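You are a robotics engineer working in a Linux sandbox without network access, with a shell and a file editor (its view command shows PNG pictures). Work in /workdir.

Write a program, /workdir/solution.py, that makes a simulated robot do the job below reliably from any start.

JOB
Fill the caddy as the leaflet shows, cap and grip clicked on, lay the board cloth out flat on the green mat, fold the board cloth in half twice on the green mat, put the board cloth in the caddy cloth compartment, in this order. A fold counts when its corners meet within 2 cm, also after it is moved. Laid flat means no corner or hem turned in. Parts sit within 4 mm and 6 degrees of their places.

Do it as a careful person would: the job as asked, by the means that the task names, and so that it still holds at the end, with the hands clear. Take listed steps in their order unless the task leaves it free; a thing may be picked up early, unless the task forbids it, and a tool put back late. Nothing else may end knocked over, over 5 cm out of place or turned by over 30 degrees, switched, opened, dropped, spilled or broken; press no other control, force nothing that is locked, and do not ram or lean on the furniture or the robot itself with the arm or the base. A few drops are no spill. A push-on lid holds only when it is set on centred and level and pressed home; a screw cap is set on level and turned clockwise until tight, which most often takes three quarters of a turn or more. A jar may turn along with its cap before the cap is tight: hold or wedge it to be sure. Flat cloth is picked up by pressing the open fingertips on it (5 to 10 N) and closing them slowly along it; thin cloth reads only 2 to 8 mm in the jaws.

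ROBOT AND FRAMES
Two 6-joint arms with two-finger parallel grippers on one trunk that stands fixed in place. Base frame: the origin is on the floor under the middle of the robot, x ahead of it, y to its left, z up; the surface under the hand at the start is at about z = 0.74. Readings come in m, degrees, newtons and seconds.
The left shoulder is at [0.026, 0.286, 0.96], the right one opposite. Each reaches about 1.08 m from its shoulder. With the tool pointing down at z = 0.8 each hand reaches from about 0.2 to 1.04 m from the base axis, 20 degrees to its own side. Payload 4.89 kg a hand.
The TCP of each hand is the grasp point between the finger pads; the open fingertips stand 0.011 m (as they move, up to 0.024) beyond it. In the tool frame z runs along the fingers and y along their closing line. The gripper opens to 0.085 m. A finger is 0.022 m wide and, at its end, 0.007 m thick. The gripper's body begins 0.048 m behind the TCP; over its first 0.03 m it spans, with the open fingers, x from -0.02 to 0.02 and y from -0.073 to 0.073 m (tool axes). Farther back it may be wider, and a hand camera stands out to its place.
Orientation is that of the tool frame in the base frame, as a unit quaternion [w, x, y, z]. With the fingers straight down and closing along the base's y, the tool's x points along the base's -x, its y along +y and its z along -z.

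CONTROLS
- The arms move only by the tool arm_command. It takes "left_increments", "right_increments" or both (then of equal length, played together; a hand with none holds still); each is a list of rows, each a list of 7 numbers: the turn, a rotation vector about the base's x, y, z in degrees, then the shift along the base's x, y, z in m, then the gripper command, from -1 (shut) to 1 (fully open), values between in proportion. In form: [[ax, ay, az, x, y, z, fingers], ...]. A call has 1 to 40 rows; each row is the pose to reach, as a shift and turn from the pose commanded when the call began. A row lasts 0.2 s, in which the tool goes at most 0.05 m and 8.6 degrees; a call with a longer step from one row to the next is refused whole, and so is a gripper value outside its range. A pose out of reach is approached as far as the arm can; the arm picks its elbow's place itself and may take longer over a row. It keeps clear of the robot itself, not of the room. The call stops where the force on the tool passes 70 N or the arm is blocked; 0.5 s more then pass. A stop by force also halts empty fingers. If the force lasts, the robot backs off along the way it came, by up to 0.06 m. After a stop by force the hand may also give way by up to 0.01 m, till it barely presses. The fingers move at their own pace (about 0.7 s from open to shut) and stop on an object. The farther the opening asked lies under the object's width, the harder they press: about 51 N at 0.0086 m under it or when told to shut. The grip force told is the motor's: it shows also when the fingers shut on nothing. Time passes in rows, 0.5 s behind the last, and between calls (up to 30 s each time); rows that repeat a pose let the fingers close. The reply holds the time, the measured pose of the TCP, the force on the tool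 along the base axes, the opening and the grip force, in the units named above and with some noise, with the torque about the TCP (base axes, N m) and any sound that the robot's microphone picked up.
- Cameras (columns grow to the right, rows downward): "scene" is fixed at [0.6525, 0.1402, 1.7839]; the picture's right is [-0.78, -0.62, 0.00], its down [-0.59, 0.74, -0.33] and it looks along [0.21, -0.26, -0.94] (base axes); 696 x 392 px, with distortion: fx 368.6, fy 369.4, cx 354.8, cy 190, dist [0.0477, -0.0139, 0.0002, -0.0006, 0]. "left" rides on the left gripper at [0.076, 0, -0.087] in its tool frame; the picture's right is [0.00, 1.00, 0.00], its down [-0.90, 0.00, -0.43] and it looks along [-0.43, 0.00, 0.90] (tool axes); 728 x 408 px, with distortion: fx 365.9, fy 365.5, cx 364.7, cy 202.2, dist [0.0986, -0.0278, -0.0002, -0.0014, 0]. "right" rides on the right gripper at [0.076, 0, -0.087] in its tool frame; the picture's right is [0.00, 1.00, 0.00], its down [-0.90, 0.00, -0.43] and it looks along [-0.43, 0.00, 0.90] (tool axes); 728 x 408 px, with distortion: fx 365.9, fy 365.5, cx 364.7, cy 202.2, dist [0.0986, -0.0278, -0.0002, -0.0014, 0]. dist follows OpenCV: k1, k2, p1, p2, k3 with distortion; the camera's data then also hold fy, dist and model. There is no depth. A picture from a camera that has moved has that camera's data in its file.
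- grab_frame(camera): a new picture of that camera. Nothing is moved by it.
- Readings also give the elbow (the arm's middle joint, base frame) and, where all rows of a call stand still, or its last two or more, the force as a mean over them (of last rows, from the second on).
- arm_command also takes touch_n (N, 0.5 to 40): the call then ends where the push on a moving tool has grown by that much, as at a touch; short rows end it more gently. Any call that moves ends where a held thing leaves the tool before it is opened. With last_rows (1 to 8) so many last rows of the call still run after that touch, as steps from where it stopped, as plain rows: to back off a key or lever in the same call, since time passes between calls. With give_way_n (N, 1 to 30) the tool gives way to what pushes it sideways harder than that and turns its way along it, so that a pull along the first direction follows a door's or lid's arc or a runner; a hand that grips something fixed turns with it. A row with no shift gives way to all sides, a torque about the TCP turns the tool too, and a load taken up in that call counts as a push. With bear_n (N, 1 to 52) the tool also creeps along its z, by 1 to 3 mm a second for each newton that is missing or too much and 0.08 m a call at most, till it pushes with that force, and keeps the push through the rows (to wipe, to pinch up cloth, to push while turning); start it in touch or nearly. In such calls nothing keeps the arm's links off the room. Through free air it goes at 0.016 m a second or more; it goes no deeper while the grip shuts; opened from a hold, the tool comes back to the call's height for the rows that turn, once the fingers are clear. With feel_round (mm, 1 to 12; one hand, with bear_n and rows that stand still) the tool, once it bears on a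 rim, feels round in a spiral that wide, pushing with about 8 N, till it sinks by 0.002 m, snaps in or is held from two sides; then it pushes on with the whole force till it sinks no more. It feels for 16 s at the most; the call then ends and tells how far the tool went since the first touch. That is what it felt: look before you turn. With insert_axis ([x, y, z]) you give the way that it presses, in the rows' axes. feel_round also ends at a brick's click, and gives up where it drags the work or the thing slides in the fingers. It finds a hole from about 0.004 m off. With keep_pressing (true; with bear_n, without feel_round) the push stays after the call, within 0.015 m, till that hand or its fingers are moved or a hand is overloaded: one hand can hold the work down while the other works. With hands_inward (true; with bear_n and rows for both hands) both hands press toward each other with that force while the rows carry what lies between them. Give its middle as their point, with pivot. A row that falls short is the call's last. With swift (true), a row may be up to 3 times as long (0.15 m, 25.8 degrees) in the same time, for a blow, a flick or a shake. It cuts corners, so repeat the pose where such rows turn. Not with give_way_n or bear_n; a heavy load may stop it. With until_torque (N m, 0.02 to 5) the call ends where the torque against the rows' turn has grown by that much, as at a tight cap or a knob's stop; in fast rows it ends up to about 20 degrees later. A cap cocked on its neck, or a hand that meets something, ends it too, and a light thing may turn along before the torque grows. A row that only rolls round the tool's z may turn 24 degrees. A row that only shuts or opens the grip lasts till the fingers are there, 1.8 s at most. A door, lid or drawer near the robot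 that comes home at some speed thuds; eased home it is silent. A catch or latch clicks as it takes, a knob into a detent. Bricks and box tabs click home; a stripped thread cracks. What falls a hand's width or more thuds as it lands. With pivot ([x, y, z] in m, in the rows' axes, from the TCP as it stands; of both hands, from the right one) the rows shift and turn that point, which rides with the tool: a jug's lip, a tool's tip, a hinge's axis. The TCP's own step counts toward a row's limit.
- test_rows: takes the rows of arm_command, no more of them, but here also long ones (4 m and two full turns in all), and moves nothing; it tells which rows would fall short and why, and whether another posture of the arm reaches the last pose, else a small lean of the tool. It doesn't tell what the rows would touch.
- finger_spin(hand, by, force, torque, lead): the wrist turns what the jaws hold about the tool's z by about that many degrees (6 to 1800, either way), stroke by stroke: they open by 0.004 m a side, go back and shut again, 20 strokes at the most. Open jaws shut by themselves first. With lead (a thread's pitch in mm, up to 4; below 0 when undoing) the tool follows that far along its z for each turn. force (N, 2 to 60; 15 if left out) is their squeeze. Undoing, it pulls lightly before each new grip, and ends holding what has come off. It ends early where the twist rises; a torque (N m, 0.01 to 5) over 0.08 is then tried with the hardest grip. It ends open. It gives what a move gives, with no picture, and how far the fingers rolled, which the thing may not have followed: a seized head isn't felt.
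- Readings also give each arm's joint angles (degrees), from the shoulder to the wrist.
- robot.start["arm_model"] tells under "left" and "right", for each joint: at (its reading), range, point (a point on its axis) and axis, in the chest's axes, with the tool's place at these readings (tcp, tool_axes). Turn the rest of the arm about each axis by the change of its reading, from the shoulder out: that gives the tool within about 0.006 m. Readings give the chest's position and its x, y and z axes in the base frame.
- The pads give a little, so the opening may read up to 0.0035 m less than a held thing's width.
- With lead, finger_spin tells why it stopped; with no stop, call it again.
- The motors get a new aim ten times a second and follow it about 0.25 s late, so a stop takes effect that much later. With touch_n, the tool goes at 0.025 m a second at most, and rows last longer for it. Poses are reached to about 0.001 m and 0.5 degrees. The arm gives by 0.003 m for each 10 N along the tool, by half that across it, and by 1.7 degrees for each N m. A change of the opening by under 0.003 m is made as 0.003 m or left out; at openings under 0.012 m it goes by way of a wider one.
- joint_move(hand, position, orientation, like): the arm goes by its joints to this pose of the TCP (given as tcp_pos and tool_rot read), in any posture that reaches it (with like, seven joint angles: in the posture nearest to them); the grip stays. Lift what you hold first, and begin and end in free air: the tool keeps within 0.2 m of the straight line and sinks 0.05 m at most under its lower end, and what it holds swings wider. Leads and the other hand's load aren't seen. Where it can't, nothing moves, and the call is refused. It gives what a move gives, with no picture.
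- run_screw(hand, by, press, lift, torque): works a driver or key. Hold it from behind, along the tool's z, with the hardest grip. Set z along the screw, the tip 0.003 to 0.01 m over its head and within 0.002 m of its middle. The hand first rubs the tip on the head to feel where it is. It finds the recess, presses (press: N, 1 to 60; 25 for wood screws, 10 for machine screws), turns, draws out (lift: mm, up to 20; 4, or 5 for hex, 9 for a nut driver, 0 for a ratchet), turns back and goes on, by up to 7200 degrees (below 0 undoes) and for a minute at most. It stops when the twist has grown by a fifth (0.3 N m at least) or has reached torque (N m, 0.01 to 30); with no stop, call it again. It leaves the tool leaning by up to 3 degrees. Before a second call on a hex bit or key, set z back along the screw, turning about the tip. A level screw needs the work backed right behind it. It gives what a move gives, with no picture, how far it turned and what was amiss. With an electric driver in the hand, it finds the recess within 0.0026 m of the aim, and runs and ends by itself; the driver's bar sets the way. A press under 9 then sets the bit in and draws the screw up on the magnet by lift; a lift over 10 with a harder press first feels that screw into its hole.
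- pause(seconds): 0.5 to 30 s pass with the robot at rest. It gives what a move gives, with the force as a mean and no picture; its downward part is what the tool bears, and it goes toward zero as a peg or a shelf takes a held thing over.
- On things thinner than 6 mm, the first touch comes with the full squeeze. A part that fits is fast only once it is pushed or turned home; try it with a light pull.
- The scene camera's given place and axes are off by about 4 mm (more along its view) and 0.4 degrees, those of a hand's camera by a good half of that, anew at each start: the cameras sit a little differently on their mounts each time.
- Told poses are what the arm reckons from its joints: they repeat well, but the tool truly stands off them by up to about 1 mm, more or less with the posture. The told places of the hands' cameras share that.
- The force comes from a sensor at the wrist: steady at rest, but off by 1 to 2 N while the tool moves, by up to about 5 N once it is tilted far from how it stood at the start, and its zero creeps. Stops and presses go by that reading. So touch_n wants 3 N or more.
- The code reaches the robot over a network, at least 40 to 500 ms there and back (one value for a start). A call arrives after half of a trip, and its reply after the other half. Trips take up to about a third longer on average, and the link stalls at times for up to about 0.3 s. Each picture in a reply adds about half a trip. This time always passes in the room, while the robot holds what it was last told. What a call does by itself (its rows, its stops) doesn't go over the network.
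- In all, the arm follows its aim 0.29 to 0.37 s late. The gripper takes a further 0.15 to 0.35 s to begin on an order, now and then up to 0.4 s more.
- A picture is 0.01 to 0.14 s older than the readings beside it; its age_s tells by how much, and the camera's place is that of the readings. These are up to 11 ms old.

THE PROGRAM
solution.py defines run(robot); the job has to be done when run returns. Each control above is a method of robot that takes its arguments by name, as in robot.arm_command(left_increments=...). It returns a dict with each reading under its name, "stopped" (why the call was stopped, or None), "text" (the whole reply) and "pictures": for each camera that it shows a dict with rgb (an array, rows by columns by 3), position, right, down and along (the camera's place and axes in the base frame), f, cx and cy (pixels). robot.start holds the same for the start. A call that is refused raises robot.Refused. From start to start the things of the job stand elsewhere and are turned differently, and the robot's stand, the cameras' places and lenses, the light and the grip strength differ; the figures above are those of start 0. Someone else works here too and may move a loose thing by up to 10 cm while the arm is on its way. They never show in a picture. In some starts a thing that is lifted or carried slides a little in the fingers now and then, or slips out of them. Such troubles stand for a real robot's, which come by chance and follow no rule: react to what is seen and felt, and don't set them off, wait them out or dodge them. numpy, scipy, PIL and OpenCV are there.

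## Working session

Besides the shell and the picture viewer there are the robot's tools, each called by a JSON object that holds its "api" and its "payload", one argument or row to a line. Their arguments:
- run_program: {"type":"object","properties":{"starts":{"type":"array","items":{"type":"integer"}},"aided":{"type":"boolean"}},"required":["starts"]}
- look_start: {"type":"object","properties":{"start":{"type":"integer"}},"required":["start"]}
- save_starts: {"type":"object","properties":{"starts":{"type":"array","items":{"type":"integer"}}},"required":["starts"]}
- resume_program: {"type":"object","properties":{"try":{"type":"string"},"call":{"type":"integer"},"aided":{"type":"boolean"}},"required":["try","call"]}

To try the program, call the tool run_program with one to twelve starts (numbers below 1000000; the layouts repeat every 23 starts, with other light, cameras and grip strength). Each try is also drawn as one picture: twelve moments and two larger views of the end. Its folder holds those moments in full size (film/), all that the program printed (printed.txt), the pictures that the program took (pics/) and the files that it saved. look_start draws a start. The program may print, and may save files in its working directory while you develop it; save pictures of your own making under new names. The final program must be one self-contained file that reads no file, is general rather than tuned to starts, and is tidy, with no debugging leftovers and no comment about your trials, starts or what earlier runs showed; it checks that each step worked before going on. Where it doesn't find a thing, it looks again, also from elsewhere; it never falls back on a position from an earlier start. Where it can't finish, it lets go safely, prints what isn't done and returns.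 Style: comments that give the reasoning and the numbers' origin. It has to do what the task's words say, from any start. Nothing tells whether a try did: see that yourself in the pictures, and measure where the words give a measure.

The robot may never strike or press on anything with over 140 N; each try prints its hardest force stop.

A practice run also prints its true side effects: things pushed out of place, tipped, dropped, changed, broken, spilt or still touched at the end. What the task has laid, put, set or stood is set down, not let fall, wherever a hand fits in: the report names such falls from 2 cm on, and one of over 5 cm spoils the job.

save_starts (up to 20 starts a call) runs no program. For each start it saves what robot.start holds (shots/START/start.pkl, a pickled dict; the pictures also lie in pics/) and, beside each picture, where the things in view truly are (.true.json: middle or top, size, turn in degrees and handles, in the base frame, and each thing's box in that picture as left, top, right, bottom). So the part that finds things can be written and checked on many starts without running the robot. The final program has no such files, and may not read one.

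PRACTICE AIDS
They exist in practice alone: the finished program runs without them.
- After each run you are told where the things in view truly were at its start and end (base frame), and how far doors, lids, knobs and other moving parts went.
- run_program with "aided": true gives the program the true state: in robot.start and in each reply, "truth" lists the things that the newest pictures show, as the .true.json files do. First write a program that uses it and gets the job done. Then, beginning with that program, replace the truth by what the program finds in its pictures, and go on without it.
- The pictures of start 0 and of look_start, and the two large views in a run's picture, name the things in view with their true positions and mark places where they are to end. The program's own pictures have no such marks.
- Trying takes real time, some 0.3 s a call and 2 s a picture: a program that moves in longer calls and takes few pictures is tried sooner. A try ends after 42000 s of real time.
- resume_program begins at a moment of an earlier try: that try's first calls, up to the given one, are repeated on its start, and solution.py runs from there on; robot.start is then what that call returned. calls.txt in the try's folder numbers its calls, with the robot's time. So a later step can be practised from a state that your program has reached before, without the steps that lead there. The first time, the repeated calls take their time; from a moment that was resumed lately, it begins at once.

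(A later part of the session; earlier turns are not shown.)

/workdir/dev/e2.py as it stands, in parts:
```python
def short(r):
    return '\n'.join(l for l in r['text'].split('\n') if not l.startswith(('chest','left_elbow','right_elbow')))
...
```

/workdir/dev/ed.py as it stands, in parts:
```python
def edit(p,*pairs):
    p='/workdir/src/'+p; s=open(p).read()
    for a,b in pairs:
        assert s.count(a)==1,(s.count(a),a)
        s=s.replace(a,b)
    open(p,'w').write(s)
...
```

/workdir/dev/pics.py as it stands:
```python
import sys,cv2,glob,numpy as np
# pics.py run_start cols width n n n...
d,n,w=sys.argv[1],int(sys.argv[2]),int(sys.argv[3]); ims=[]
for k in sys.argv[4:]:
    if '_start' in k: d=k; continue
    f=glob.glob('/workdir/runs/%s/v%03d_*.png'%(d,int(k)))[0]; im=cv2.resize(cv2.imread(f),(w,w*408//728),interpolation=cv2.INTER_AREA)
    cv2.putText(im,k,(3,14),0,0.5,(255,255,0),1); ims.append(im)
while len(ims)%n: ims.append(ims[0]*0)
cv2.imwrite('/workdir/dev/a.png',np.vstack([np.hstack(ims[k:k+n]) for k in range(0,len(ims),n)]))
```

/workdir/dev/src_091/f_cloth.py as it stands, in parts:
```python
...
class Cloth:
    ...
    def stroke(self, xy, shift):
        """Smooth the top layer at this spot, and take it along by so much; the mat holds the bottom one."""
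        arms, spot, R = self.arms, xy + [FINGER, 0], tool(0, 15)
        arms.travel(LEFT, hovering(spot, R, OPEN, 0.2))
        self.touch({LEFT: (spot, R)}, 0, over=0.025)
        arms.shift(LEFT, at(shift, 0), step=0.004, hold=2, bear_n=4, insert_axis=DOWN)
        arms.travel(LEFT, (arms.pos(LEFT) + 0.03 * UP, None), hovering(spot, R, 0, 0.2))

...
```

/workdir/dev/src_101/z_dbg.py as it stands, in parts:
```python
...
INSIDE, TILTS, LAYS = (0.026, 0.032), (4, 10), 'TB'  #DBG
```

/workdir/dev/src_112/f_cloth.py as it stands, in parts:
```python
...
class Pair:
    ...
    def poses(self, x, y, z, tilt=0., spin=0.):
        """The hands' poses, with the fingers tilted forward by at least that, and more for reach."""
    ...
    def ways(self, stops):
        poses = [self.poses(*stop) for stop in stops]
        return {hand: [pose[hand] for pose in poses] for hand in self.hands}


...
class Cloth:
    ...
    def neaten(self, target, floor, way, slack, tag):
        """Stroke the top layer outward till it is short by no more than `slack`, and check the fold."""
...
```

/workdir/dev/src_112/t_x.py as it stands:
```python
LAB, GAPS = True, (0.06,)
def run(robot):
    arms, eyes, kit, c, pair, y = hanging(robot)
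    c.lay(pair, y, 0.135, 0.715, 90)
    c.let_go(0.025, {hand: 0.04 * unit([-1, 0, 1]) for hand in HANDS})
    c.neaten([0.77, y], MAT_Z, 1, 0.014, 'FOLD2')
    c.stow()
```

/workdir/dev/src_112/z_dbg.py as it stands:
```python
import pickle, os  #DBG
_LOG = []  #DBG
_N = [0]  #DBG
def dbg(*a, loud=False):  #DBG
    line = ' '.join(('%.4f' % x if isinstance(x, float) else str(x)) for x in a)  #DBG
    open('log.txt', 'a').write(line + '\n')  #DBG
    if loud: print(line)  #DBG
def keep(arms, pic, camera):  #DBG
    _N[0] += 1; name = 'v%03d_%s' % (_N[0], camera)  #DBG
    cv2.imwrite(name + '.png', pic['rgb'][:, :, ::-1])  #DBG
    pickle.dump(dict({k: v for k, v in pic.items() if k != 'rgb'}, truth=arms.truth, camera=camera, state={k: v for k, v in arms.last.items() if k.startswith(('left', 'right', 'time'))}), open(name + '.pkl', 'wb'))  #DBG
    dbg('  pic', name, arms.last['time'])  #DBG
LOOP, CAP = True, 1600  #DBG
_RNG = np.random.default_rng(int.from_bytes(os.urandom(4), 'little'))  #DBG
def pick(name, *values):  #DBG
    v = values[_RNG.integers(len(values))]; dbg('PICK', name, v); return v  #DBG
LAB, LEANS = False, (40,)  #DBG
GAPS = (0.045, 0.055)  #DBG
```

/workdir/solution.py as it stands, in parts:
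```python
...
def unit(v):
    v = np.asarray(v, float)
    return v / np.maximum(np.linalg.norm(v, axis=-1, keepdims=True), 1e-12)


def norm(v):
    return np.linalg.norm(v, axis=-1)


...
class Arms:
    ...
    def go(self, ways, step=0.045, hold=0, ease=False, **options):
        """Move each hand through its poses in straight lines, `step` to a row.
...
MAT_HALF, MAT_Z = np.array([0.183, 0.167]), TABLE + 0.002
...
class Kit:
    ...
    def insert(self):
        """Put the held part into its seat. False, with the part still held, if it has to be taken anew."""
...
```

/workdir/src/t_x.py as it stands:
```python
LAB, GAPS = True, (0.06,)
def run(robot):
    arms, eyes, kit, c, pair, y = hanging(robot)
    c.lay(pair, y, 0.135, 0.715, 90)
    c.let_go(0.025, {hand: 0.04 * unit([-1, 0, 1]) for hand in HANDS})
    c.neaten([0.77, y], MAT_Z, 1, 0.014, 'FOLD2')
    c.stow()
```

```bash
cd /workdir && sed -n 420,680p src/f_cloth.py
```

```text
                    lays += 1 if seen.area > 0.06 else 0.5
                    dbg('HANG', norm(grips[LEFT][0] - grips[RIGHT][0]))  #DBG
                    self.hang_and_lay(grips)
                elif not self.tried and seen.middle[1] > self.y:
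                    target = seen.middle
                    target = self.open_out()
                else:
                    lays, target = 0, seen.middle
                    target = self.shake_out()
            except Spoilt:
                dbg('spoilt')  #DBG
                self.settle()
            self.look(target, 0.52)
        raise Trouble('the cloth does not lie flat')

    # ---- folding

    def lay(self, pair, y, length, end, spin):
        """Lay what hangs double from the hands onto the mat, toward the robot.

        Its corners flare by up to 50 mm, and those that point ahead would be turned under.
        So they first brush a long way over the mat, until they all trail.
        """
        touch = MAT_Z + length
        self.carry(pair.poses(0.97, y, touch + 0.03, 45, spin), step=0.02, hold=3, ease=True)
        self.truth('turned' if spin else 'hung', 'scene')  #DBG
        self.carry(pair.ways([(x, y, z, 45, spin) for x, z in [
            (0.97, touch - 0.005), (0.94, touch - 0.017), (end + 0.11, touch - 0.034), (end + 0.07, touch - 0.06),
            (end + 0.03, 0.777), (end, 0.76 if spin else 0.753)]]), step=0.015, hold=1)
        self.truth('laid' if spin else 'laid1', 'scene')  #DBG

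    def fold_once(self):
        """Lift it by both ends of its middle line, so that it hangs double, and lay it down."""
        quad, y = self.seen.quad, self.y
        ends = {LEFT: quad[[NEAR_LEFT, FAR_LEFT]].mean(0), RIGHT: quad[[NEAR_RIGHT, FAR_RIGHT]].mean(0)}
        across = unit(ends[LEFT] - ends[RIGHT])
        spots = {hand: ends[hand] + SIDE[hand] * 0.02 * across for hand in HANDS}
        lean = next(lean for lean in range(10, 40, 2) if in_reach(RIGHT, *tips(at(spots[RIGHT], 0.9), tool(90, lean))))
        self.touch({hand: (spots[hand], tool(bearing(SIDE[hand] * across), lean)) for hand in HANDS}, BITE)
        self.pinch(HANDS)
        pair = Pair.abreast(norm(self.fingertips(LEFT) - self.fingertips(RIGHT)), 90, lean)
        self.carry(pair.ways([(quad[:, 0].mean() + 0.02, y, 0.85), (0.87, y, 0.9)]), step=0.02)
        self.lay(pair, y, 0.14, 0.7, 0)
        self.let_go(0.025, self.along_fingers())
        self.look([0.77, y], 0.42)
        dbg('FOLD1', np.round(self.truth('fold1') or [], 3)[:2])  #DBG
        whole = abs(self.seen.sides - [CLOTH, 0.148] * 2) < [0.012, 0.007] * 2
        if not (whole.all() and self.seen.missing[2:].max() < 0.0075 and self.on_mat()):
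            raise Spoilt

    def bare_lower_hem(self, hem, out, R):
        """Push the upper layer back by a few millimetres. Returns where the lower one ends, and how much of it shows."""
        arms = self.arms
        for push in (0.008, 0.01, 0.012, 0.015, 0.018, 0.022, None):   # it springs back by about half
            arms.move(LEFT, (arms.pos(LEFT) + 0.012 * UP, None), tips(at(hem + 0.003 * out, MAT_Z + 0.013), R, BITE), hold=2)
            hem, strip = bared_strip(self.eyes.snap(LEFT), hem, out)
            dbg('  strip', hem, strip, loud=LAB); self.truth('bared')  #DBG
            if 0.0038 < strip < 0.012:
                return hem, strip
            if push is None or strip >= 0.012:
                raise Spoilt
            self.touch({LEFT: (hem - (strip + 0.014 - FINGER) * out, R)}, BITE, distance=0.025)
            arms.shift(LEFT, at((strip - push) * out, 0), step=0.003, hold=1, **self.pressing(5))

    def pinch_hems(self, hem, out):
        """Fingers that press on two layers pinch only the upper one; a ridge in the lower one raises both."""
        arms, R = self.arms, tool(bearing(-out), -3)
        arms.gap[LEFT] = BITE
        arms.travel(LEFT, hovering(hem, R, BITE))
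        hem, strip = self.bare_lower_hem(hem, out, R)
        edge, leaning = hem - min(0.0008 + strip / 2, 0.005) * out, tool(bearing(-out), -40)
        xy, z = edge + FINGER * heading(40)[0] * out, FINGER * heading(40)[1]
        arms.move(LEFT, tips(at(xy, MAT_Z + z + 0.008), leaning, BITE), hold=1)
        arms.move(LEFT, tips(at(xy, TABLE + z - 0.005), leaning, BITE), touch_n=4)
        self.pinch([LEFT], 0.0055)
        dbg('  ridge', arms.opening(LEFT), loud=LAB); self.truth('ridge', LEFT)  #DBG
        arms.shift(LEFT, 0.005 * UP, step=0.003)
        arms.grip({LEFT: 0.03}, rows=2)
        inside = hem - (strip + 0.012) * out
        arms.move(LEFT, (arms.pos(LEFT) + 0.015 * UP, None), tips(at(inside, MAT_Z + 0.022), R, 0.03), tips(at(inside, MAT_Z + 0.0055), R, 0.01), step=0.01, hold=1)
        arms.grip({LEFT: 0}, rows=4, hold=2)
        dbg('  regrip', arms.opening(LEFT), arms.force(LEFT), loud=LAB); self.truth('regrip', LEFT)  #DBG
        if not self.holding(LEFT):
            raise Spoilt

    def fold_again(self):
        """Lift it by both ends of its short middle line, turn it, and lay it down."""
        arms, quad = self.arms, self.seen.quad
        middle, out = quad.mean(0), unit(quad[2:].mean(0) - quad[:2].mean(0))
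        crease, R = self.seen.crossing(middle, -out), tool(bearing(out), 25)
        self.pinch_hems(self.seen.crossing(middle, out), out)
        arms.gap[RIGHT] = 0.036
        # The right hand comes in low, because its wrist would meet the left one on the way down.
        arms.travel(RIGHT, hovering(crease - 0.05 * out - [0, 0.1], R, 0.036), hovering(crease - 0.02 * out, R, 0.036, 0.05))
        self.touch({RIGHT: (crease + 0.021 * out, R)}, 0.036, over=0.02, distance=0.035)
        self.pinch([RIGHT])
        self.truth('pinched', LEFT)  #DBG
        ends = {hand: self.fingertips(hand) for hand in HANDS}
        middle, back = (ends[LEFT] + ends[RIGHT]) / 2, rz(-bearing(out))
        pair = Pair({hand: (back @ (ends[hand] - middle) + [SIDE[hand] * 0.001, 0, 0], back @ arms.rot(hand)) for hand in HANDS})
        # As far right as the mat and the caddy allow, since the right arm has the longer way.
        y = np.clip(self.eyes.things['caddy'].p[1] + 0.33, self.y - 0.07, self.y + 0.07)
        self.carry(pair.poses(*middle[:2], 0.9, 0, bearing(out)), step=0.02, hold=2)
        self.carry(pair.ways([(*(middle[:2] + share * ([0.88, y] - middle[:2])), 0.9, 15 * share, 90 * share)
                              for share in np.arange(1, 7) / 6]))
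        self.lay(pair, y, 0.135, 0.715, 90)
        self.let_go(0.025, {hand: 0.04 * unit([-1, 0, 1]) for hand in HANDS})
        self.neaten([0.77, y], MAT_Z, 1, 0.014, 'FOLD2')
        if not self.on_mat():
            raise Spoilt

    def inspect(self, target, floor, way, tag):
        """The hand that looked, the folded cloth's top corner, the outermost one, and how far any two are apart.

        `way` is 1 if they are on the far side, and -1 if on the near one.
        """
        hand, mirror = self.look(target, 0.3, floor + 0.004), np.array([way, 1, 1])
        seen = self.seen
        d = self.truth(tag)  #DBG
        if seen.area > 0.0255 or (abs(seen.sides - 0.148) > 0.025).any():
            dbg(tag, 'gross')  #DBG
            raise Spoilt
        # From beyond the corner the camera looks into the gaps between the layers.
        corner = at(seen.quad[FAR_LEFT if way > 0 else NEAR_LEFT], TABLE)
        pictures = [self.eyes.look(hand, corner + [way * beyond, beyond, 0], 90 + 45 * way, 0.3).mirrored(mirror)
                    for beyond in (0.03, 0.12)]
        top, outer = stack_corners(pictures, (corner * mirror)[:2], floor)
        # The bottom corner is hidden. What the other layers leave of the cloth's length tells where it is.
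        depth, width = seen.spans(way)
        short = max(outer[:, 0].max() - top[0], 0)
        hidden = [2 * depth - short - (CLOTH - 0.002), max(2 * width - (CLOTH + 0.004), 0), 0.004]
        apart = max(norm(outer - top).max(), norm(hidden))
        dbg('VIEW', _N[0] - 1, hand, floor, corner)  #DBG
        dbg(tag, '%.0f' % self.arms.last['time'], 'est %.0f' % (1000 * apart), ((top - outer.max(0)) * 1000).round().astype(int), (1000 * np.array([depth, width])).round().astype(int), 'true %.0f' % (1000 * d[-1]) if d else '', loud=LAB)  #DBG
        return hand, top * mirror, outer.max(0) * mirror, apart

    def neaten(self, target, floor, way, slack, tag):
        """Stroke the top layer outward till it is short by no more than `slack`, and check the fold."""
        arms = self.arms
        for strokes in range(3):
            hand, top, outer, apart = self.inspect(target, floor, way, tag)
            short = np.maximum((outer - top)[:2] * [way, 1], 0)
            if norm(short) < slack or strokes == 2:
                break
            stroke = unit(short) * min(norm(short), 0.014) * [way, 1]   # it springs back by 4 mm
            self.touch({hand: (top[:2] + [FINGER - 0.025 * way, -0.025], tool(0, 20))}, 0, over=0.03, distance=0.1)
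            arms.move(hand, arms.pose(hand), (arms.pos(hand) + at(stroke, 0), None), step=0.003, hold=2, **self.pressing(3.5))
            self.rise(hand)
        if apart > self.tolerance:
            raise Spoilt

    # ---- stowing

    def sweep(self, gap, by, rows):
        """Bring the jaws of both hands to this opening while the hands move that far."""
        arms, shares = self.arms, np.minimum(np.arange(1, rows + 3) / rows, 1)
        arms.send({hand: [(arms.pos(hand) + share * by, arms.rot(hand)) for share in shares] for hand in HANDS},
                  {hand: arms.gap[hand] + shares * (gap - arms.gap[hand]) for hand in HANDS})

    def pull_to_edge(self):
        """Pull the folded cloth until its spine stands out over the table's edge.

        A pinch from above takes only the top layer. So the near fingers push against the spine:
        then all four layers rise in one ruck, on which the jaws close.
        """
        arms, quad = self.arms, self.seen.quad
        spin, tilt, gap = bearing(quad[NEAR_LEFT] - quad[NEAR_RIGHT]) - 90, 9, pick('gap', *GAPS)
        pair, ahead = Pair.abreast(0.11, 90, 9), at(heading(spin), 0)
        middle, swing = at(quad[:2].mean(0), MAT_Z) + (gap / 2 - 0.008) * ahead, rz(spin) @ ry(-tilt)
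        arms.go(Pair.abreast(0.22, 90, 15).poses(*middle[:2], 0.93))
        self.touch({hand: (middle + swing @ place, swing @ R) for hand, (place, R) in pair.hands.items()}, gap, over=0.02)
        # A near finger may have come down beyond the table's edge.
        arms.go({hand: (arms.pos(hand) + max(TABLE - lowest(*arms.pose(hand), gap), 0) * UP, None) for hand in HANDS})
        dbg('  low', [lowest(*arms.pose(h), gap) for h in HANDS], loud=LAB)  #DBG
        self.sweep(0, gap / 2 * ahead + 0.002 * UP, 9)
        dbg('  scooped', [arms.opening(h) for h in HANDS], [arms.force(h) for h in HANDS], loud=LAB); self.truth('scooped', LEFT)  #DBG
        x, y, z = np.mean([self.fingertips(hand) for hand in HANDS], 0)
        if min(map(arms.opening, HANDS)) > 0.001:
            end = TABLE_EDGE + gap - 0.04
            arms.go(pair.ways([(x, y, z + 0.004, tilt, spin), (end, y, z + 0.004, tilt), (end, y, z + 0.02, 25)]), step=0.012, hold=1)
        self.truth('pulled', LEFT)  #DBG
        self.sweep(gap, np.array([0.008 - gap / 2, 0, 0.01]), 3)    # let go in the air, the ruck springs open
        target = [self.fingertips(LEFT)[0] + 0.05, y]
        self.rise(*HANDS)
        self.look(target, 0.3, MAT_Z + 0.004)

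    def take_spine(self, pair):
        """Come at the overhanging spine from behind, raise it on the lower fingers, and close on all four layers."""
        arms, x, y = self.arms, TABLE_EDGE - 0.005, self.seen.quad[:2, 1].mean() - 0.005
        x = min(x, self.seen.quad[:2, 0].max() + 0.008)
        arms.gap.update({LEFT: 0.05, RIGHT: 0.05})
        arms.go(Pair.abreast(0.22, 90, 11).poses(0.56, y, 0.95, 40))
        arms.go(pair.ways([(0.54, y, 0.8, 65), (0.54, y, 0.745, 65), (x, y, 0.743, 65)]), step=0.025, hold=1)
        arms.grip({LEFT: 0.013, RIGHT: 0.013}, rows=4, hold=1)
        arms.go(pair.poses(x + 0.006, y, 0.756, 60), step=0.01, hold=1)
        arms.grip({LEFT: 0, RIGHT: 0}, rows=5, hold=2)
        self.truth('faces', LEFT)  #DBG
        dbg('  faces', [arms.opening(h) for h in HANDS], [arms.force(h) for h in HANDS])  #DBG
        if not all(map(self.holding, HANDS)):
            raise Spoilt
        self.carry(pair.ways([(0.59, y, 0.78, 35), (0.63, y, 0.85, 30), (0.68, y, 0.92, 20)]), step=0.02, hold=2)

    def stow(self):
        """Lift the folded cloth by its spine, and draw it over the caddy's near wall into the compartment.

        That way its corners trail; lowered from above, they would be turned under on the slippery floor.
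        """
        for _ in range(4):
            self.pull_to_edge()
            if self.seen.quad[:2, 0].max() < TABLE_EDGE - 0.005:
                break
        else:
            raise Spoilt
        self.neaten(self.seen.middle, MAT_Z, 1, 0.014, 'edge')
        self.park(LEFT)
        self.kit.see_caddy()
        self.kit.park_caddy()
        self.park(RIGHT)
        pair = Pair.abreast(0.118, 90, 11)
        self.take_spine(pair)
        x, y = self.eyes.things['caddy'].place(COMPARTMENT)[:2] - [0, 0.003]
        wall = x - 0.099
        self.carry(pair.poses(wall + 0.03, y, 0.93, 10), step=0.03, hold=2, ease=True)
        self.truth('over', LEFT)  #DBG
        self.carry(pair.ways([(wall + ahead, y, z, tilt) for ahead, z, tilt in [
            (-0.05, 0.93, 10), (-0.05, 0.88, 5), (-0.045, 0.8, 0), (0.015, 0.792, -15), (0.055, 0.76, -12),
            (0.105, 0.757, -2), (0.152, 0.757, 6)]]), step=0.013, hold=1)
        self.truth('dragged', LEFT)  #DBG
        # The far fingers stroke the spine down as they leave.
        self.arms.grip({LEFT: 0.018, RIGHT: 0.018}, rows=2)
        self.arms.go(pair.poses(wall + 0.172, y, 0.757, 12), step=0.006, hold=1)
        self.rise(*HANDS)
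        if self.inspect([x, y], TABLE + CADDY_FLOOR, -1, 'STOWED')[3] > self.tolerance:
            raise Spoilt

    def put_away(self):
        self.calibrate()
        for k in range(30):
            self.tolerance = 0.024
            self.spread()
            dbg('FLAT %.0f' % self.arms.last['time'])  #DBG
            try:
                self.fold_once()
                self.fold_again()
                self.stow()
                dbg('ACCEPTED')  #DBG
                if LOOP: continue  #DBG
                return
            except Spoilt:
                dbg('SPOILT')  #DBG
                self.settle()
        raise Trouble('the cloth is not folded and stowed')
```

```bash
cd /workdir && cat src/e_shape.py; cat dev/b.sh; cat dev/st.py; ls; ls tries | tail -20
```

```text
# ---------------------------------------------------------------- seeing the cloth

CLOTH = 0.293   # its side, measured when it lies flat
NEAR_RIGHT, NEAR_LEFT, FAR_LEFT, FAR_RIGHT = range(4)
Corner = namedtuple('Corner', 'xy angle into index')


class Outline:
    """The cloth's border as seen from above: anticlockwise, with a point to a millimetre."""

    def __init__(self, plan, mask):
        found = cv2.findContours(np.uint8(mask), cv2.RETR_EXTERNAL, cv2.CHAIN_APPROX_NONE)[0]
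        cells = max(found, key=cv2.contourArea)[:, 0]
        self.area = cv2.contourArea(cells) * plan.cell ** 2
        xy = plan.xy[cells[:, 1], cells[:, 0]]
        xy = (np.roll(xy, 1, 0) + xy + np.roll(xy, -1, 0)) / 3
        length = np.cumsum(norm(xy - np.roll(xy, 1, 0)))
        self.xy = np.stack([np.interp(np.arange(0, length[-1], 0.001), length, xy[:, k], period=length[-1])
                            for k in (0, 1)], 1)
        self.middle = (self.xy.min(0) + self.xy.max(0)) / 2
        self.quad = self.four_sides()

    def corners(self):
        """Where the border turns sharply outward."""
        behind, ahead = (unit(np.roll(self.xy, k, 0) - self.xy) for k in (22, -22))
        angle = (bearing(behind.T) - bearing(ahead.T)) % 360
        sharpest = np.min([np.roll(angle, k) for k in range(-15, 16)], 0)
        return [Corner(self.xy[k], angle[k], unit(behind[k] + ahead[k]), k)
                for k in np.flatnonzero((angle < 150) & (angle == sharpest))]

    def depth(self, xy):
        """How far inside the border a point lies."""
        return cv2.pointPolygonTest(np.float32(1000 * self.xy), tuple(1000. * xy), True) / 1000

    def hems(self):
        """Stretches of the border that may be one whole hem, each with how unlike that it looks."""
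        for a, b in permutations(self.corners(), 2):
            stretch = np.roll(self.xy, -a.index, 0)[:(b.index - a.index) % len(self.xy)]
            arc, chord = 0.001 * len(stretch), norm(a.xy - b.xy)
            odd = sum(max(abs(corner.angle - 88) - 10, 0) for corner in (a, b))
            yield abs(arc - CLOTH) / 0.03 + (arc - chord) / 0.02 + odd / 50, stretch

    def four_sides(self):
        """Where straight lines along its four sides meet, whether or not the cloth gets there."""
        middle, along = rectangle(self.xy)
        R = rz(wrap(along, 90))[:2, :2]
        local = (self.xy - middle) @ R
        share = local / abs(local).max(0)
        lines = []
        for axis, way in ((1, -1), (0, -1), (1, 1), (0, 1)):
            side = local[(way * share[:, axis] > 0) & (abs(share[:, 1 - axis]) < 0.8)]
            slope, offset = np.polyfit(side[:, 1 - axis], side[:, axis], 1)
            lines.append(([1, -slope] if axis == 0 else [-slope, 1], offset))
        return middle + np.array([np.linalg.solve([a[0], b[0]], [a[1], b[1]])
                                  for a, b in zip(lines, lines[1:] + lines[:1])]) @ R.T

    @property
    def sides(self):
        """The lengths of the near, left, far and right side."""
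        return norm(np.roll(self.quad, -1, 0) - self.quad)

    def spans(self, way):
        """Its full depth on the left, and its full width on the far side (`way` 1) or the near one (-1)."""
        spine = self.quad[[NEAR_LEFT, NEAR_RIGHT] if way > 0 else [FAR_LEFT, FAR_RIGHT]]
        x, y = ((self.xy - self.middle) @ rz(bearing(spine[0] - spine[1]) - 90)[:2, :2]).T
        return np.ptp(x[y > 0.02]), np.ptp(y[way * x > 0])

    @property
    def missing(self):
        """How far the cloth falls short of each of those four corners."""
        return norm(self.quad[:, None] - self.xy).min(1)

    def inside(self, corner, depth, width):
        """The point that lies so far inside the near or far side at that corner, and so far inside the other."""
        return self.quad[corner] + [depth, width] @ unit(self.quad[[3 - corner, corner ^ 1]] - self.quad[corner])

    def crossing(self, start, way):
        """Where a line from a point on the cloth leaves it."""
        off = self.xy - start
        ahead = off @ way
        return start + way * ahead[(ahead > 0) & (norm(off - ahead[:, None] * way) < 0.012)].mean()

    def spots(self):
        """Places all over the cloth, the innermost first, for when no corner can be taken."""
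        points = grid(*(np.arange(low, high, 0.02) for low, high in zip(self.xy.min(0), self.xy.max(0))))
        return [Corner(xy - 0.028 * heading(way), 180, heading(way), 0)
                for xy in sorted(points, key=self.depth, reverse=True)[:20] for way in (0, 90, -90)]


def bared_strip(picture, hem, out):
    """Where the lower layer ends, and how far from there the upper one's hem shows as a dark line."""
    inward, aside = np.arange(-0.012, 0.035, 0.0005), np.arange(-0.012, 0.0121, 0.001)
    xy = hem - inward[:, None, None] * out + aside[:, None] * [-out[1], out[0]]
    rgb = picture.sample(picture.project(np.dstack([xy, np.full(xy.shape[:2], MAT_Z + 0.002)])))
    edge = (looks('orange', rgb).mean(1) > 0.5).argmax()
    red = cv2.blur(rgb[..., 0], (5, 1))
    dark = 1 - red / cv2.morphologyEx(red, cv2.MORPH_CLOSE, np.ones((9, 1), np.uint8))
    dark[:edge + 4] = 0
    # The darkest spots of mere grain do not lie in a line.
    darkest = inward[dark.argmax(0)]
    line = np.median(darkest)
    dbg('  line', line, np.mean(abs(darkest - line) < 0.0016), np.median(dark.max(0)))  #DBG
    return hem - inward[edge] * out, line - inward[edge] if np.mean(abs(darkest - line) < 0.0016) > 0.7 else 0.


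def corner_likeness(picture, plan, z):
    """For each cell, how clearly a far hem and a left hem meet there, from 0 to 1.

    A hem casts a thin shadow, so that it shows on another layer too.
    """
    uv = plan.where(picture, z)
    rgb, free = picture.sample(uv), cv2.erode(picture.sample(uv, picture.free), plan.disc(0.003))
    light = np.log(np.maximum(plan.blur(rgb[..., 0] - 0.5 * rgb[..., 2], 0.0006), 0.05))
    sides = []
    for axis in (0, 1):
        drop = np.roll(light, 2, axis) - np.roll(light, -2, axis)
        beside, around = (np.maximum(np.roll(drop, k, axis), np.roll(drop, -k, axis)) for k in (2, 5))
        # Grain makes steps of up to 2 %, and the shading of a wrinkle is as steep all around.
        hem = np.clip((drop - np.maximum(around, 0)) / 0.04, -1, 1) * (drop > 0.8 * beside)
        hem *= free * np.roll(looks('orange', rgb), 3, axis)
        rays = [cv2.line(np.zeros((91, 91)), (45, 45), np.int32(45.5 - 45 * heading(90 * axis + angle)), 1)
                for angle in range(-33, 34, 3)]
        sides.append(np.max([cv2.filter2D(hem, -1, ray / ray.sum()) for ray in rays], 0))
    return np.minimum(*sides)


def stack_corners(pictures, near, floor):
    """The top layer's corner, which is the innermost in view, and the outermost points of the lower ones."""
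    plan, z = Plan(near - 0.08, near + 0.03, 0.0005), floor + 0.002
    X = grid(*np.add.outer(near, np.arange(-0.05, 0.02, 0.0007)), z + np.arange(0, 0.026, 0.001))
    score = np.mean([plan.read(corner_likeness(picture, plan, z),
                               (X + (X - picture.eye) * (X[:, 2:] - z) / (picture.eye[2] - X[:, 2:]))[:, :2])
                     for picture in pictures], 0)
    clear = X[score >= min(0.58, score.max())]
    close = norm(X[:, :2] - clear[clear[:, :2].sum(1).argmin(), :2]) < 0.005
    top = X[close & (score >= 0.93 * score[close].max())].mean(0)
    xy = plan.xy[plan.blur(plan.votes(pictures[-1:], 'orange', z), 0.0005) > 0.5]
    outermost = xy[(xy @ heading(np.array([20, 45, 70]))).argmax(0)]
    dbg('  corner', top, score[close].max(), outermost.round(3).tolist())  #DBG
    return top, np.c_[outermost, [z] * 3]
#!/bin/bash
/workdir/dev/build.sh a_base.py z_dbg.py b_things.py c_see.py c_eyes.py d_kit.py e_shape.py f_cloth.py "$@"
import sys; sys.path.insert(0,'/workdir/dev')
from cyc import *
def sh(D,ax,sg):
    m=D[1:3].mean(0); return '%3d %3d (y %3d %3d)'%(*(round(sg*(D[k,ax]-m[ax])) for k in (0,3)),*(round(D[k,1]-m[1]) for k in (0,3)))
for c in cycles(*sys.argv[1:]):
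    if 'FOLD2' not in c or 'edge' not in c: continue
    print(c['id'][4:],*c['P'].values(),'F2',sh(c['FOLD2'],0,1)[:7],c.get('g_scooped'),'E',sh(c['edge'],0,1),c.get('g_faces'),'O',sh(c['over'],2,-1)[:7] if 'over' in c else '','S',(sh(c['STOWED'],0,-1),round(mx(c['STOWED'])),c.get('est_STOWED')) if 'STOWED' in c else '')
__pycache__
dev
pics
runs
shots
solution.py
src
start0ls: cannot access 'tries': No such file or directory
```

```bash
cd /workdir && cat src/b_things.py | sed -n 1,154p; ls runs | tail -14; cat runs/112*/printed.txt; python dev/st.py 100 101
```

```text
# ---------------------------------------------------------------- the things of the kit
# Sizes were measured in close-ups from the hand camera. Each thing's origin is the middle
# of its foot, with z up.

def ring(radius, z, x=0., y=0., count=32):
    angles = np.arange(count) * 2 * np.pi / count
    return np.stack([x + radius * np.cos(angles), y + radius * np.sin(angles), z + 0 * angles], 1)


def balls_along(xs, ys, zs, radius):
    points = grid(xs, ys, zs)
    return np.c_[points, np.full(len(points), radius)]


class Shape:
    """A part: its convex outline, the balls that stand for it as an obstacle, and its grip."""

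    def __init__(self, colour, outline, balls, width, height, length=None, grip_z=None,
                 plain=(), printed=(), foot=-1.):
        self.colour, self.outline, self.balls = colour, outline, balls
        self.width, self.height = width, height
        self.length = length     # boxes only: along their x
        self.grip_z = grip_z     # tall parts only: where the TCP takes them
        self.plain = plain       # round parts only: heights that show the pure colour
        self.printed = printed   # spans of height where print or a white piece breaks the outline
        self.foot = foot         # seen from above, the outline below this is lost in glare and shadow


def box_shape(colour, height, inset=0.):
    half = np.array([0.0545, 0.0235])
    outline = np.vstack([grid(*np.outer(half - inset, [-1, 1]), [0]),
                         grid(*np.outer(half, [-1, 1]), [0.008, height])])
    balls = balls_along(np.linspace(-0.047, 0.047, 7), [-0.016, 0, 0.016], [0.014], 0.009)
    return Shape(colour, outline, balls, 2 * half[1], height, length=2 * half[0], foot=height - 0.005)


def round_shape(colour, profile, height, **more):
    radius = max(r for r, _ in profile)
    zs = np.arange(height - 0.006, 0, -0.012)
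    balls = balls_along([0], [0], zs, radius)
    balls[:, 3] = np.interp(zs, [z for _, z in profile], [r for r, _ in profile])
    outline = np.vstack([ring(r, z) for r, z in profile])
    return Shape(colour, outline, balls, 2 * radius, height, **more)


PENS = ('black pen', 'blue pen', 'red pen', 'green pen')
PEN_BAND = 0.098    # the white ring under a pen's cap
SHAPES = {
    'pad': box_shape('black', 0.014, inset=0.0009),
    'grip': box_shape('yellow', 0.022),
    'bottle': round_shape('teal', [(0.02, 0.001), (0.02, 0.076), (0.0175, 0.084), (0.0125, 0.089)],
                          0.116, grip_z=0.076, plain=(0.01, 0.07, 0.08),
                          printed=[(0.008, 0.062), (0.086, 1)], foot=0.01),
    'cap': round_shape('teal', [(0.0125, 0), (0.0125, 0.029), (0.0115, 0.03)], 0.03, plain=(0.01, 0.028)),
    **{pen: round_shape(pen.split()[0], [(0.0078, 0), (0.0078, 0.131), (0.0065, 0.134)], 0.134,
                        grip_z=0.121, plain=(0.115, 0.135), printed=[(0.029, 0.104)], foot=0.029)
       for pen in PENS},
}
BOTTLE_NECK = np.vstack([ring(0.012, 0.089), ring(0.011, 0.103), ring(0.006, 0.116)])
RACK_FLOOR, RACK_TOP = 0.005, 0.031

# The caddy: a cloth compartment at -y, and at +y a block with the holes.
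CADDY_HALF, CADDY_TOP, CADDY_FLOOR = np.array([0.105, 0.156]), 0.036, 0.004
COMPARTMENT = np.array([0., -0.052, CADDY_FLOOR])
RECESS, BOTTLE_HOLE = np.array([-0.0342, 0.0815, 0.031]), np.array([0.074, 0.104, 0.005])
PEN_HOLES = [np.array([-0.082 + 0.036 * k, 0.134, 0.005]) for k in range(4)]
DOTS = [at(hole - [0, 0.0174, 0], CADDY_TOP) for hole in PEN_HOLES]
CADDY_MARKS = [*(ring(0.00865, CADDY_TOP - 0.001, *hole[:2]) for hole in PEN_HOLES),
               *(ring(0.0043, CADDY_TOP, *dot[:2]) for dot in DOTS),
               ring(0.021, CADDY_TOP - 0.001, *BOTTLE_HOLE[:2])]
MAT_HALF, MAT_Z = np.array([0.183, 0.167]), TABLE + 0.002
CADDY_BALLS = np.vstack([
    balls_along([-0.102, 0.102], np.arange(-0.153, 0.05, 0.017), [0.026], 0.006),
    balls_along(np.linspace(-0.102, 0.102, 13), [-0.153], [0.026], 0.006),
    balls_along(np.linspace(-0.095, 0.095, 10), np.linspace(0.057, 0.146, 5), [0.024], 0.012)])


class Thing:
    def __init__(self, name, p, R=None, sunk=-1., contents=()):
        self.name, self.p = name, np.array(p, float)
        self.R = np.eye(3) if R is None else R
        self.shape = SHAPES.get(name)
        self.sunk = sunk            # up to this height it is out of sight in a hole
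        self.contents = contents    # the things that it carries, in its own frame
        self.match = self.views = 0

    def rated(self, match, views):
        self.match, self.views = match, views
        return self

    @property
    def yaw(self):
        return bearing(self.R[:, 0])

    @property
    def upright(self):
        return self.R[2, 2] > 0.95

    @property
    def lying(self):
        return self.R[2, 2] < 0.7

    @property
    def across(self):
        """The level axis at right angles to its length."""
        return unit(np.cross(UP, self.R[:, 0 if self.shape.length else 2]))

    @property
    def middle(self):
        return self.place([0, 0, self.shape.height / 2] if self.shape else [0, 0, 0])

    def place(self, local):
        """Points of the thing's own frame in the base frame."""
        return self.p + np.asarray(local, float) @ self.R.T

    def posed(self, p, R):
        return Thing(self.name, p, R, self.sunk, self.contents)

    def out_of(self, p, R):
        """This thing, given in the frame (p, R), in the base frame."""
        return self.posed(p + R @ self.p, R @ self.R)

    def into(self, p, R):
        return self.posed(R.T @ (self.p - p), R.T @ self.R)

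    def carried(self):
        return [thing.out_of(self.p, self.R) for thing in self.contents]

    def moved(self, by):
        """The same thing, shifted by[:3] and turned by[3:] about its middle."""
        swing, middle = turn(by[3:]), self.middle
        return self.posed(middle + by[:3] + swing @ (self.p - middle), swing @ self.R)

    def pieces(self):
        """The convex pieces by which it is known in a picture, with their colours."""
        if self.name == 'caddy':
            return [(mark, 'mark') for mark in CADDY_MARKS]
        if self.name == 'mat':
            return [(grid(*np.outer(MAT_HALF, [-1, 1]), [0]), 'mat')]
        return [(self.shape.outline, self.shape.colour)]

    def hides(self, other, eye):
        return (self.shape is not None and self.name != other.name
                and (other.shape is None or norm(self.middle - eye) < norm(other.middle - eye)))

    def balls(self):
        local = CADDY_BALLS if self.name == 'caddy' else self.shape.balls
        return np.c_[self.place(local[:, :3]), local[:, 3]]


def room_between(balls, others):
    if not len(others):
        return 1.
    return (norm(balls[:, None, :3] - others[:, :3]) - balls[:, None, 3] - others[:, 3]).min()
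101_start158
101_start163
101_start164
102_start149
103_start149
104_start149
105_start149
106_start81
107_start81
108_start158
109_start158
110_start158
111_start158
112_start158
turned    -12  -3   0|   -4   3  -4|   -2  -3  -4|   18   4   8| [982. 106. 774.] 31
laid       -5  -2  -3|    3   1  -1|    5  -1   1|   -3   3   3| [845. 112. 746.] 11
FOLD2      -5  -2  -3|    3   1  -1|    4  -1   1|   -3   3   3| [846. 112. 746.] 10
FOLD2 600 est 16 [-7  2  2] [156 152] true 10
  low [np.float64(0.7419849568012761), np.float64(0.7409032223488106)]
  scooped [0.0041, 0.0072] [array([-1.78,  0.12,  4.07]), array([-1.77,  2.06,  1.77])]
scooped    -7   0  -3|    4   0  -1|    6  -2   2|   -2   4   3| [854. 112. 746.] 14
pulled      4  -2  -3|    3  -1  -1|    3  -3   2|  -10   7   1| [717. 100. 746.] 17
edge        7  -4  -4|    3  -2   0|    1  -2   2|  -12   8   2| [714. 102. 746.] 23
edge 646 est 22 [-18   1   2] [150 156] true 23
edge        4  -3  -3|    2  -1   0|    0  -1   1|   -6   6   3| [716. 101. 746.] 15
edge 673 est 14 [-8  2  3] [145 153] true 15
faces       4  -4  -3|    2  -2   0|    0  -2   1|   -6   6   3| [716. 102. 746.] 16
over       -9  -3  -5|   -2  -4  -5|    0  -4  -3|   11  12  13| [ 642. -236.  791.] 31
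dragged    -7   0   2|   -7  -1   0|   -2  -8  -1|   16   9  -1| [ 627. -244.  746.] 25
STOWED     -4   2   3|   -7  -1   0|   -3  -9  -1|   15   9  -1| [ 629. -243.  746.] 25
STOWED 745 est 25 [ 2 -7  2] [155 156] true 25
Traceback (most recent call last):
  File "solution.py", line 2432, in run
    c.stow()
    ~~~~~~^^
  File "solution.py", line 2376, in stow
    raise Spoilt
<run_path>.Spoilt
134 0.008 F2  -8  -9 [1.9, 3.2] E -16  -2 (y   6   4) [1.9, 0.0] O  S 
135 0.013 F2  -6  -2 [1.9, 3.2] E  -4 -10 (y   4   7) [0.0, 1.6] O  S 
135 0.008 F2  -8  -4 [6.7, 4.3] E  -5  -7 (y  -4  16) None O  S 
137 0.008 F2  -8  -6 [6.0, 4.0] E  -8  -2 (y   0   0) [0.0, 0.8] O  S 
140 0.013 F2  -6  -6 [3.8, 3.2] E -29 -11 (y   8   4) [1.6, 1.6] O -40 -39 S 
140 0.008 F2 -10  -4 [5.1, 4.8] E  -8 -24 (y -18  38) None O  S 
141 0.008 F2  -8  -2 [6.4, 3.1] E  -2  -2 (y   1  -1) [0.0, 0.0] O  S 
141 0.008 F2  -8  -6 [2.8, 1.1] E  -9  -3 (y  -2  -2) [0.0, 0.0] O  S 
143 0.013 F2  -7  -3 [4.4, 4.8] E -22  -5 (y   6   6) [2.7, 3.2] O -10  -9 S (' -3 -13 (y   2  10)', 19, (22, [2, -5, 7], [155, 154]))
143 0.013 F2 -24  -2 [2.0, 3.6] E -12 -12 (y   0   8) [3.2, 3.2] O -18 -20 S ('-14 -20 (y   5  12)', 26, (25, [-14, -7, 2], [163, 154]))
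144 0.013 F2 -22   2 [4.5, 2.0] E  -2  -2 (y  -6   2) [0.0, 2.0] O  S 
144 0.013 F2  -6  -2 [4.5, 2.5] E   1   0 (y  -2   0) [0.0, 0.0] O  S 
145 0.013 F2 -23  -8 [2.2, 5.9] E -32  -4 (y -10   2) [0.0, 1.9] O  S 
131 F2 -13  -4 [2.4, 4.1] E -17  -8 (y   1   1) [3.2, 3.6] O -18 -12 S ('-14 -14 (y   4  10)', 20, (26, [-12, -8, 4], [162, 156]))
136 F2  -6  -6 [2.1, 3.1] E -16 -11 (y  -4  -2) [3.6, 3.1] O -12 -16 S ('-18 -13 (y   6   2)', 20, (21, [-19, 6, 3], [160, 155]))
147 F2  -6  -3 [3.6, 4.4] E -12  -8 (y  -4   7) [3.6, 3.2] O -13 -11 S (' -8 -12 (y   0   8)', 20, (17, [-9, -8, 14], [155, 153]))
151 F2  -8  -4 [3.6, 4.3] E -14 -12 (y   0   6) [3.2, 3.6] O -18 -16 S ('-13 -14 (y   4  10)', 23, (19, [-18, -8, 6], [158, 153]))
155 F2  -9  -8 [3.1, 2.3] E -13  -5 (y   0   0) [4.4, 2.9] O -10  -8 S (' -4  -8 (y   4  -2)', 10, (11, [2, 2, 3], [149, 152]))
155 F2 -10  -6 [2.9, 1.3] E -14 -50 (y   0  30) None O  S 
157 F2  -7  -6 [1.7, 3.7] E -10 -18 (y   8  25) None O  S 
157 F2 -15  -1 [2.0, 4.1] E -15  -6 (y  10   8) [2.7, 3.7] O -14 -12 S ('-10 -12 (y   8  10)', 18, (28, [-8, 1, 7], [162, 154]))
158 F2 -19 -13 [2.9, 3.2] E -14 -15 (y  12  13) [3.2, 3.2] O -14 -15 S ('-12 -14 (y   9   9)', 18, (20, [-12, 1, 3], [161, 152]))
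158 F2  -6  -6 [3.2, 4.9] E   0  -2 (y  -2  -6) [4.3, 3.2] O   0 -10 S ('  3  -3 (y  -5   6)', 17, (21, [2, -12, 5], [153, 155]))
163 F2 -10  -5 [2.9, 2.0] E -12  -2 (y   7   0) [3.5, 3.5] O -10  -8 S ('-12 -10 (y  12   0)', 20, (26, [-10, 2, 3], [158, 159]))
164 F2  -8  -6 [1.9, 3.4] E -16 -28 (y  -2  32) None O  S 
164 F2  -8  -4 [2.7, 5.3] E -13  -8 (y   4  12) [3.4, 3.0] O -10 -16 S (' -4 -14 (y   2   8)', 17, (16, [-7, -5, 4], [154, 154]))
```

```bash
cd /workdir && cat dev/ed.py dev/tags.sh && python - <<'E'
import sys; sys.path.insert(0,'dev')
from ed import *
edit('f_cloth.py',
("""        arms.go(pair.ways([(0.54, y, 0.8, 65), (0.54, y, 0.745, 65), (x, y, 0.743, 65)]), step=0.025, hold=1)
""","""        tilt = pick('take', *TILTS)
        arms.go(pair.ways([(0.54, y, 0.8, tilt), (0.54, y, 0.745, tilt), (x, y, 0.743, tilt)]), step=0.025, hold=1)
"""),
("arms.go(pair.poses(x + 0.006, y, 0.756, 60), step=0.01, hold=1)","arms.go(pair.poses(x + 0.006, y, 0.756, tilt), step=0.01, hold=1)"),
("""            stroke = unit(short) * min(norm(short), 0.014) * [way, 1]   # it springs back by 4 mm
""","""            stroke = unit(short) * min(norm(short) + 0.014 - slack, 0.016) * [way, 1]   # it springs back by 4 mm
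            if short[1] < 0.001:    # the layer swings about the corner where both creases meet
                stroke[1] = -0.5 * abs(stroke[0])
"""),
("self.neaten(self.seen.middle, MAT_Z, 1, 0.014, 'edge')","self.neaten(self.seen.middle, MAT_Z, 1, 0.004, 'edge')"),
)
E
echo "TILTS = (65, 85)  #DBG" >> src/z_dbg.py
sed -i 's/^LAB, GAPS = .*/LAB, GAPS, TILTS = True, (0.06,), (88,)/' src/t_x.py; dev/b.sh t_lab.py t_x.py; grep -n "TILTS" solution.py
```

```text
def edit(p,*pairs):
    p='/workdir/src/'+p; s=open(p).read()
    for a,b in pairs:
        assert s.count(a)==1,(s.count(a),a)
        s=s.replace(a,b)
    open(p,'w').write(s)
def between(p,a,b,new):
    p='/workdir/src/'+p; s=open(p).read(); assert s.count(a)==1,(s.count(a),a); i=s.index(a); j=s.index(b,i)
    open(p,'w').write(s[:i]+new+s[j:])
#!/bin/bash
# tags.sh run tag tag ...
r=$1; shift; n=""
for t in "$@"; do n="$n $(awk -v t="TRUE $t " '/^  pic/{p=$2} index($0,t)==1{print substr(p,2,3)+0}' /workdir/runs/$r/log.txt | tr '\n' ' ')"; done
echo $n; python3 /workdir/dev/pics.py $r 3 480 $n
2438 ../solution.py
314:TILTS = (65, 85)  #DBG
2338:        tilt = pick('take', *TILTS)
2430:LAB, GAPS, TILTS = True, (0.06,), (88,)
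```

{"api": "resume_program", "payload": {
  "try": "101_start158",
  "call": 290,
  "aided": true
}}

```text
start 158: the program crashed; ended at 724 s after 66 calls; force stops 0; side effects: none; picture: runs/113_start158/film.png
truly, at the start (base frame, m): kit caddy middle [0.876, -0.032, 0.76], turned -152.0 degrees; kit pen middle [0.945, -0.428, 0.812], turned -90.0 degrees; kit pen middle [0.945, -0.336, 0.812], turned -90.0 degrees; kit pen middle [0.945, -0.474, 0.812], turned -90.0 degrees; kit pen middle [0.945, -0.382, 0.812], turned -90.0 degrees; cleaner bottle middle [1.022, -0.536, 0.798], turned -98.0 degrees; eraser pad middle [0.681, -0.345, 0.751], turned 91.0 degrees; spray cap middle [0.875, -0.475, 0.755], turned 24.0 degrees; eraser grip middle [0.797, -0.384, 0.751], turned 154.0 degrees; board cloth middle [0.835, 0.378, 0.76], its own corners [[0.767, 0.287, 0.741], [0.861, 0.357, 0.741], [0.846, 0.514, 0.741], [0.879, 0.317, 0.75]], 21% lying open; green mat top [0.835, 0.108, 0.742], turned -90.0 degrees; caddy cloth compartment top [0.852, 0.015, 0.747], turned -152.0 degrees
truly, at the end (base frame, m): kit caddy middle [0.754, -0.293, 0.758], turned -90.0 degrees; kit pen middle [0.887, -0.21, 0.812], turned 23.0 degrees; kit pen middle [0.888, -0.246, 0.812], turned 42.0 degrees; kit pen middle [0.888, -0.282, 0.812], turned -1.0 degrees; kit pen middle [0.889, -0.318, 0.812], turned -7.0 degrees; cleaner bottle middle [0.859, -0.366, 0.803], turned -7.0 degrees; eraser pad middle [0.836, -0.258, 0.782], turned 90.0 degrees; spray cap middle [0.859, -0.366, 0.851], turned 108.0 degrees; eraser grip middle [0.836, -0.258, 0.797], turned -90.0 degrees; board cloth middle [0.635, 0.039, 0.744], its own corners [[0.714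, 0.097, 0.749], [0.709, 0.102, 0.743], [0.717, 0.098, 0.745], [0.716, 0.096, 0.747]], 26% lying open; green mat top [0.835, 0.108, 0.742], turned -90.0 degrees; caddy cloth compartment top [0.702, -0.294, 0.744], turned -90.0 degrees
turned    -12  -3   0|   -4   3  -4|   -2  -3  -4|   18   4   8| [982. 106. 774.] 31
laid       -4  -2  -3|    3   1  -1|    5  -1   1|   -3   3   3| [845. 112. 746.] 10
FOLD2      -5  -2  -3|    3   1  -1|    4  -1   1|   -3   3   2| [846. 112. 746.] 10
FOLD2 600 est 17 [-7  2  2] [157 152] true 10
  low [np.float64(0.7417199717043643), np.float64(0.7409324753249467)]
  scooped [0.0041, 0.0072] [array([-1.48, -0.4 ,  3.54]), array([-1.8 ,  2.32,  1.79])]
scooped    -8  -1  -3|    4   0  -2|    6  -2   1|   -2   3   3| [854. 111. 746.] 14
pulled      6  -3  -2|    2  -1   0|    2  -3   2|  -10   8   2| [716. 101. 746.] 20
edge       10  -5  -3|    4  -1   0|    0  -2   1|  -14   8   3| [700. 107. 746.] 27
edge 647 est 26 [-23   2   2] [153 158] true 27
edge        4  -2  -4|    2   0  -1|   -2  -1   1|   -4   2   5| [704. 104. 747.] 13
edge 674 est 16 [-10   3   4] [143 149] true 13
edge       -5   4  -3|    3   0  -1|    2  -2   1|    0  -1   3| [714.  98. 746.] 10
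edge 702 est 14 [ 2 -6  7] [146 149] true 10
faces      -5   4  -3|    3   0  -1|    2  -2   1|    0  -1   3| [714.  98. 746.] 10
Traceback (most recent call last):
  File "solution.py", line 2436, in run
    c.stow()
    ~~~~~~^^
  File "solution.py", line 2366, in stow
    self.take_spine(pair)
    ~~~~~~~~~~~~~~~^^^^^^
  File "solution.py", line 2346, in take_spine
    raise Spoilt
<run_path>.Spoilt
```

```bash
cd /workdir && tail -42 runs/113_start158/log.txt | cut -c1-260; dev/tags.sh 113_start158 edge faces
```

```text
  low [np.float64(0.7417199717043643), np.float64(0.7409324753249467)]
  scooped [0.0041, 0.0072] [array([-1.48, -0.4 ,  3.54]), array([-1.8 ,  2.32,  1.79])]
  pic v007_left 619.5000
TRUE scooped 620 [[0.852, 0.114, 0.749], [0.847, 0.11, 0.743], [0.859, 0.111, 0.744], [0.86, 0.109, 0.747]] open 0.2000 top 0.7730 pairs [4, 9, 9, 10, 12, 14]
  pic v008_left 623.9000
TRUE pulled 624 [[0.706, 0.109, 0.747], [0.722, 0.098, 0.743], [0.719, 0.1, 0.745], [0.719, 0.098, 0.747]] open 0.2200 top 0.7910 pairs [3, 4, 5, 16, 17, 20]
  pic v009_left 635.1000
TRUE look 635 [[0.686, 0.115, 0.749], [0.709, 0.102, 0.743], [0.703, 0.106, 0.746], [0.7, 0.105, 0.747]] open 0.2600 top 0.7600 pairs [3, 8, 10, 17, 19, 27]
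  seen area 0.0209 quad [[0.564, -0.03], [0.555, 0.111], [0.709, 0.111], [0.695, -0.043]] sides [141 154 155 131] missing [ 2  2 12  2]
  pic v010_left 636.4000
TRUE look 636 [[0.686, 0.115, 0.749], [0.709, 0.102, 0.743], [0.703, 0.106, 0.746], [0.7, 0.105, 0.747]] open 0.2600 top 0.7600 pairs [3, 8, 10, 17, 19, 27]
  seen area 0.0209 quad [[0.564, -0.029], [0.554, 0.112], [0.709, 0.112], [0.694, -0.043]] sides [142 155 155 131] missing [ 2  2 12  2]
TRUE edge 636 [[0.686, 0.115, 0.749], [0.709, 0.102, 0.743], [0.703, 0.106, 0.746], [0.7, 0.105, 0.747]] open 0.2600 top 0.7600 pairs [3, 8, 10, 17, 19, 27]
  pic v011_left 645.3000
  pic v012_left 647.2000
  corner [0.6868 0.1143 0.7463] 0.9019586 [[0.709, 0.101], [0.708, 0.102], [0.683, 0.113]]
VIEW 11 left 0.7420 [0.7089 0.1116 0.74  ]
edge 647 est 26 [-23   2   2] [153 158] true 27
  pic v013_left 663.7000
TRUE look 664 [[0.7, 0.106, 0.752], [0.709, 0.102, 0.743], [0.706, 0.104, 0.746], [0.703, 0.103, 0.748]] open 0.2600 top 0.7530 pairs [4, 5, 6, 8, 9, 13]
  seen area 0.0202 quad [[0.56, -0.029], [0.566, 0.113], [0.708, 0.104], [0.694, -0.043]] sides [142 143 148 135] missing [2 3 5 2]
TRUE edge 664 [[0.7, 0.106, 0.752], [0.709, 0.102, 0.743], [0.706, 0.104, 0.746], [0.703, 0.103, 0.748]] open 0.2600 top 0.7530 pairs [4, 5, 6, 8, 9, 13]
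  pic v014_left 672.6000
  pic v015_left 674.5000
  corner [0.6991 0.106  0.7478] 0.9413912 [[0.709, 0.101], [0.708, 0.102], [0.707, 0.103]]
VIEW 14 left 0.7420 [0.7085 0.1041 0.74  ]
edge 674 est 16 [-10   3   4] [143 149] true 13
  pic v016_left 691.0000
TRUE look 691 [[0.714, 0.097, 0.749], [0.709, 0.102, 0.743], [0.717, 0.098, 0.745], [0.716, 0.096, 0.747]] open 0.2600 top 0.7530 pairs [3, 3, 5, 9, 9, 10]
  seen area 0.0204 quad [[0.557, -0.025], [0.572, 0.118], [0.716, 0.096], [0.693, -0.047]] sides [143 145 145 138] missing [2 4 2 3]
TRUE edge 691 [[0.714, 0.097, 0.749], [0.709, 0.102, 0.743], [0.717, 0.098, 0.745], [0.716, 0.096, 0.747]] open 0.2600 top 0.7530 pairs [3, 3, 5, 9, 9, 10]
  pic v017_left 699.9000
  pic v018_left 701.8000
  corner [0.7194 0.0964 0.751 ] 0.6652483 [[0.717, 0.096], [0.717, 0.097], [0.709, 0.102]]
VIEW 17 left 0.7420 [0.7161 0.0964 0.74  ]
edge 702 est 14 [ 2 -6  7] [146 149] true 10
PICK take 88
   ! 716.9000 left hand out of reach, approached as far as the arm can: row 11 (row 11: joint 4 at its end (1 is at the shoulder); short by 0.011 m and 3.0 degrees)
   ! 720.8000 left hand out of reach, approached as far as the arm can: row 2 (row 2: joint 4 at its end (1 is at the shoulder); short by 0.009 m and 1.0 degrees)
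  pic v019_left 724.1000
TRUE faces 724 [[0.714, 0.097, 0.749], [0.709, 0.102, 0.743], [0.717, 0.098, 0.745], [0.716, 0.096, 0.747]] open 0.2600 top 0.7530 pairs [3, 3, 5, 9, 9, 10]
  faces [0.0, 0.0] [array([-0.55,  0.2 ,  2.28]), array([ 1.57, -1.22,  0.97])]
10 13 16 19
```

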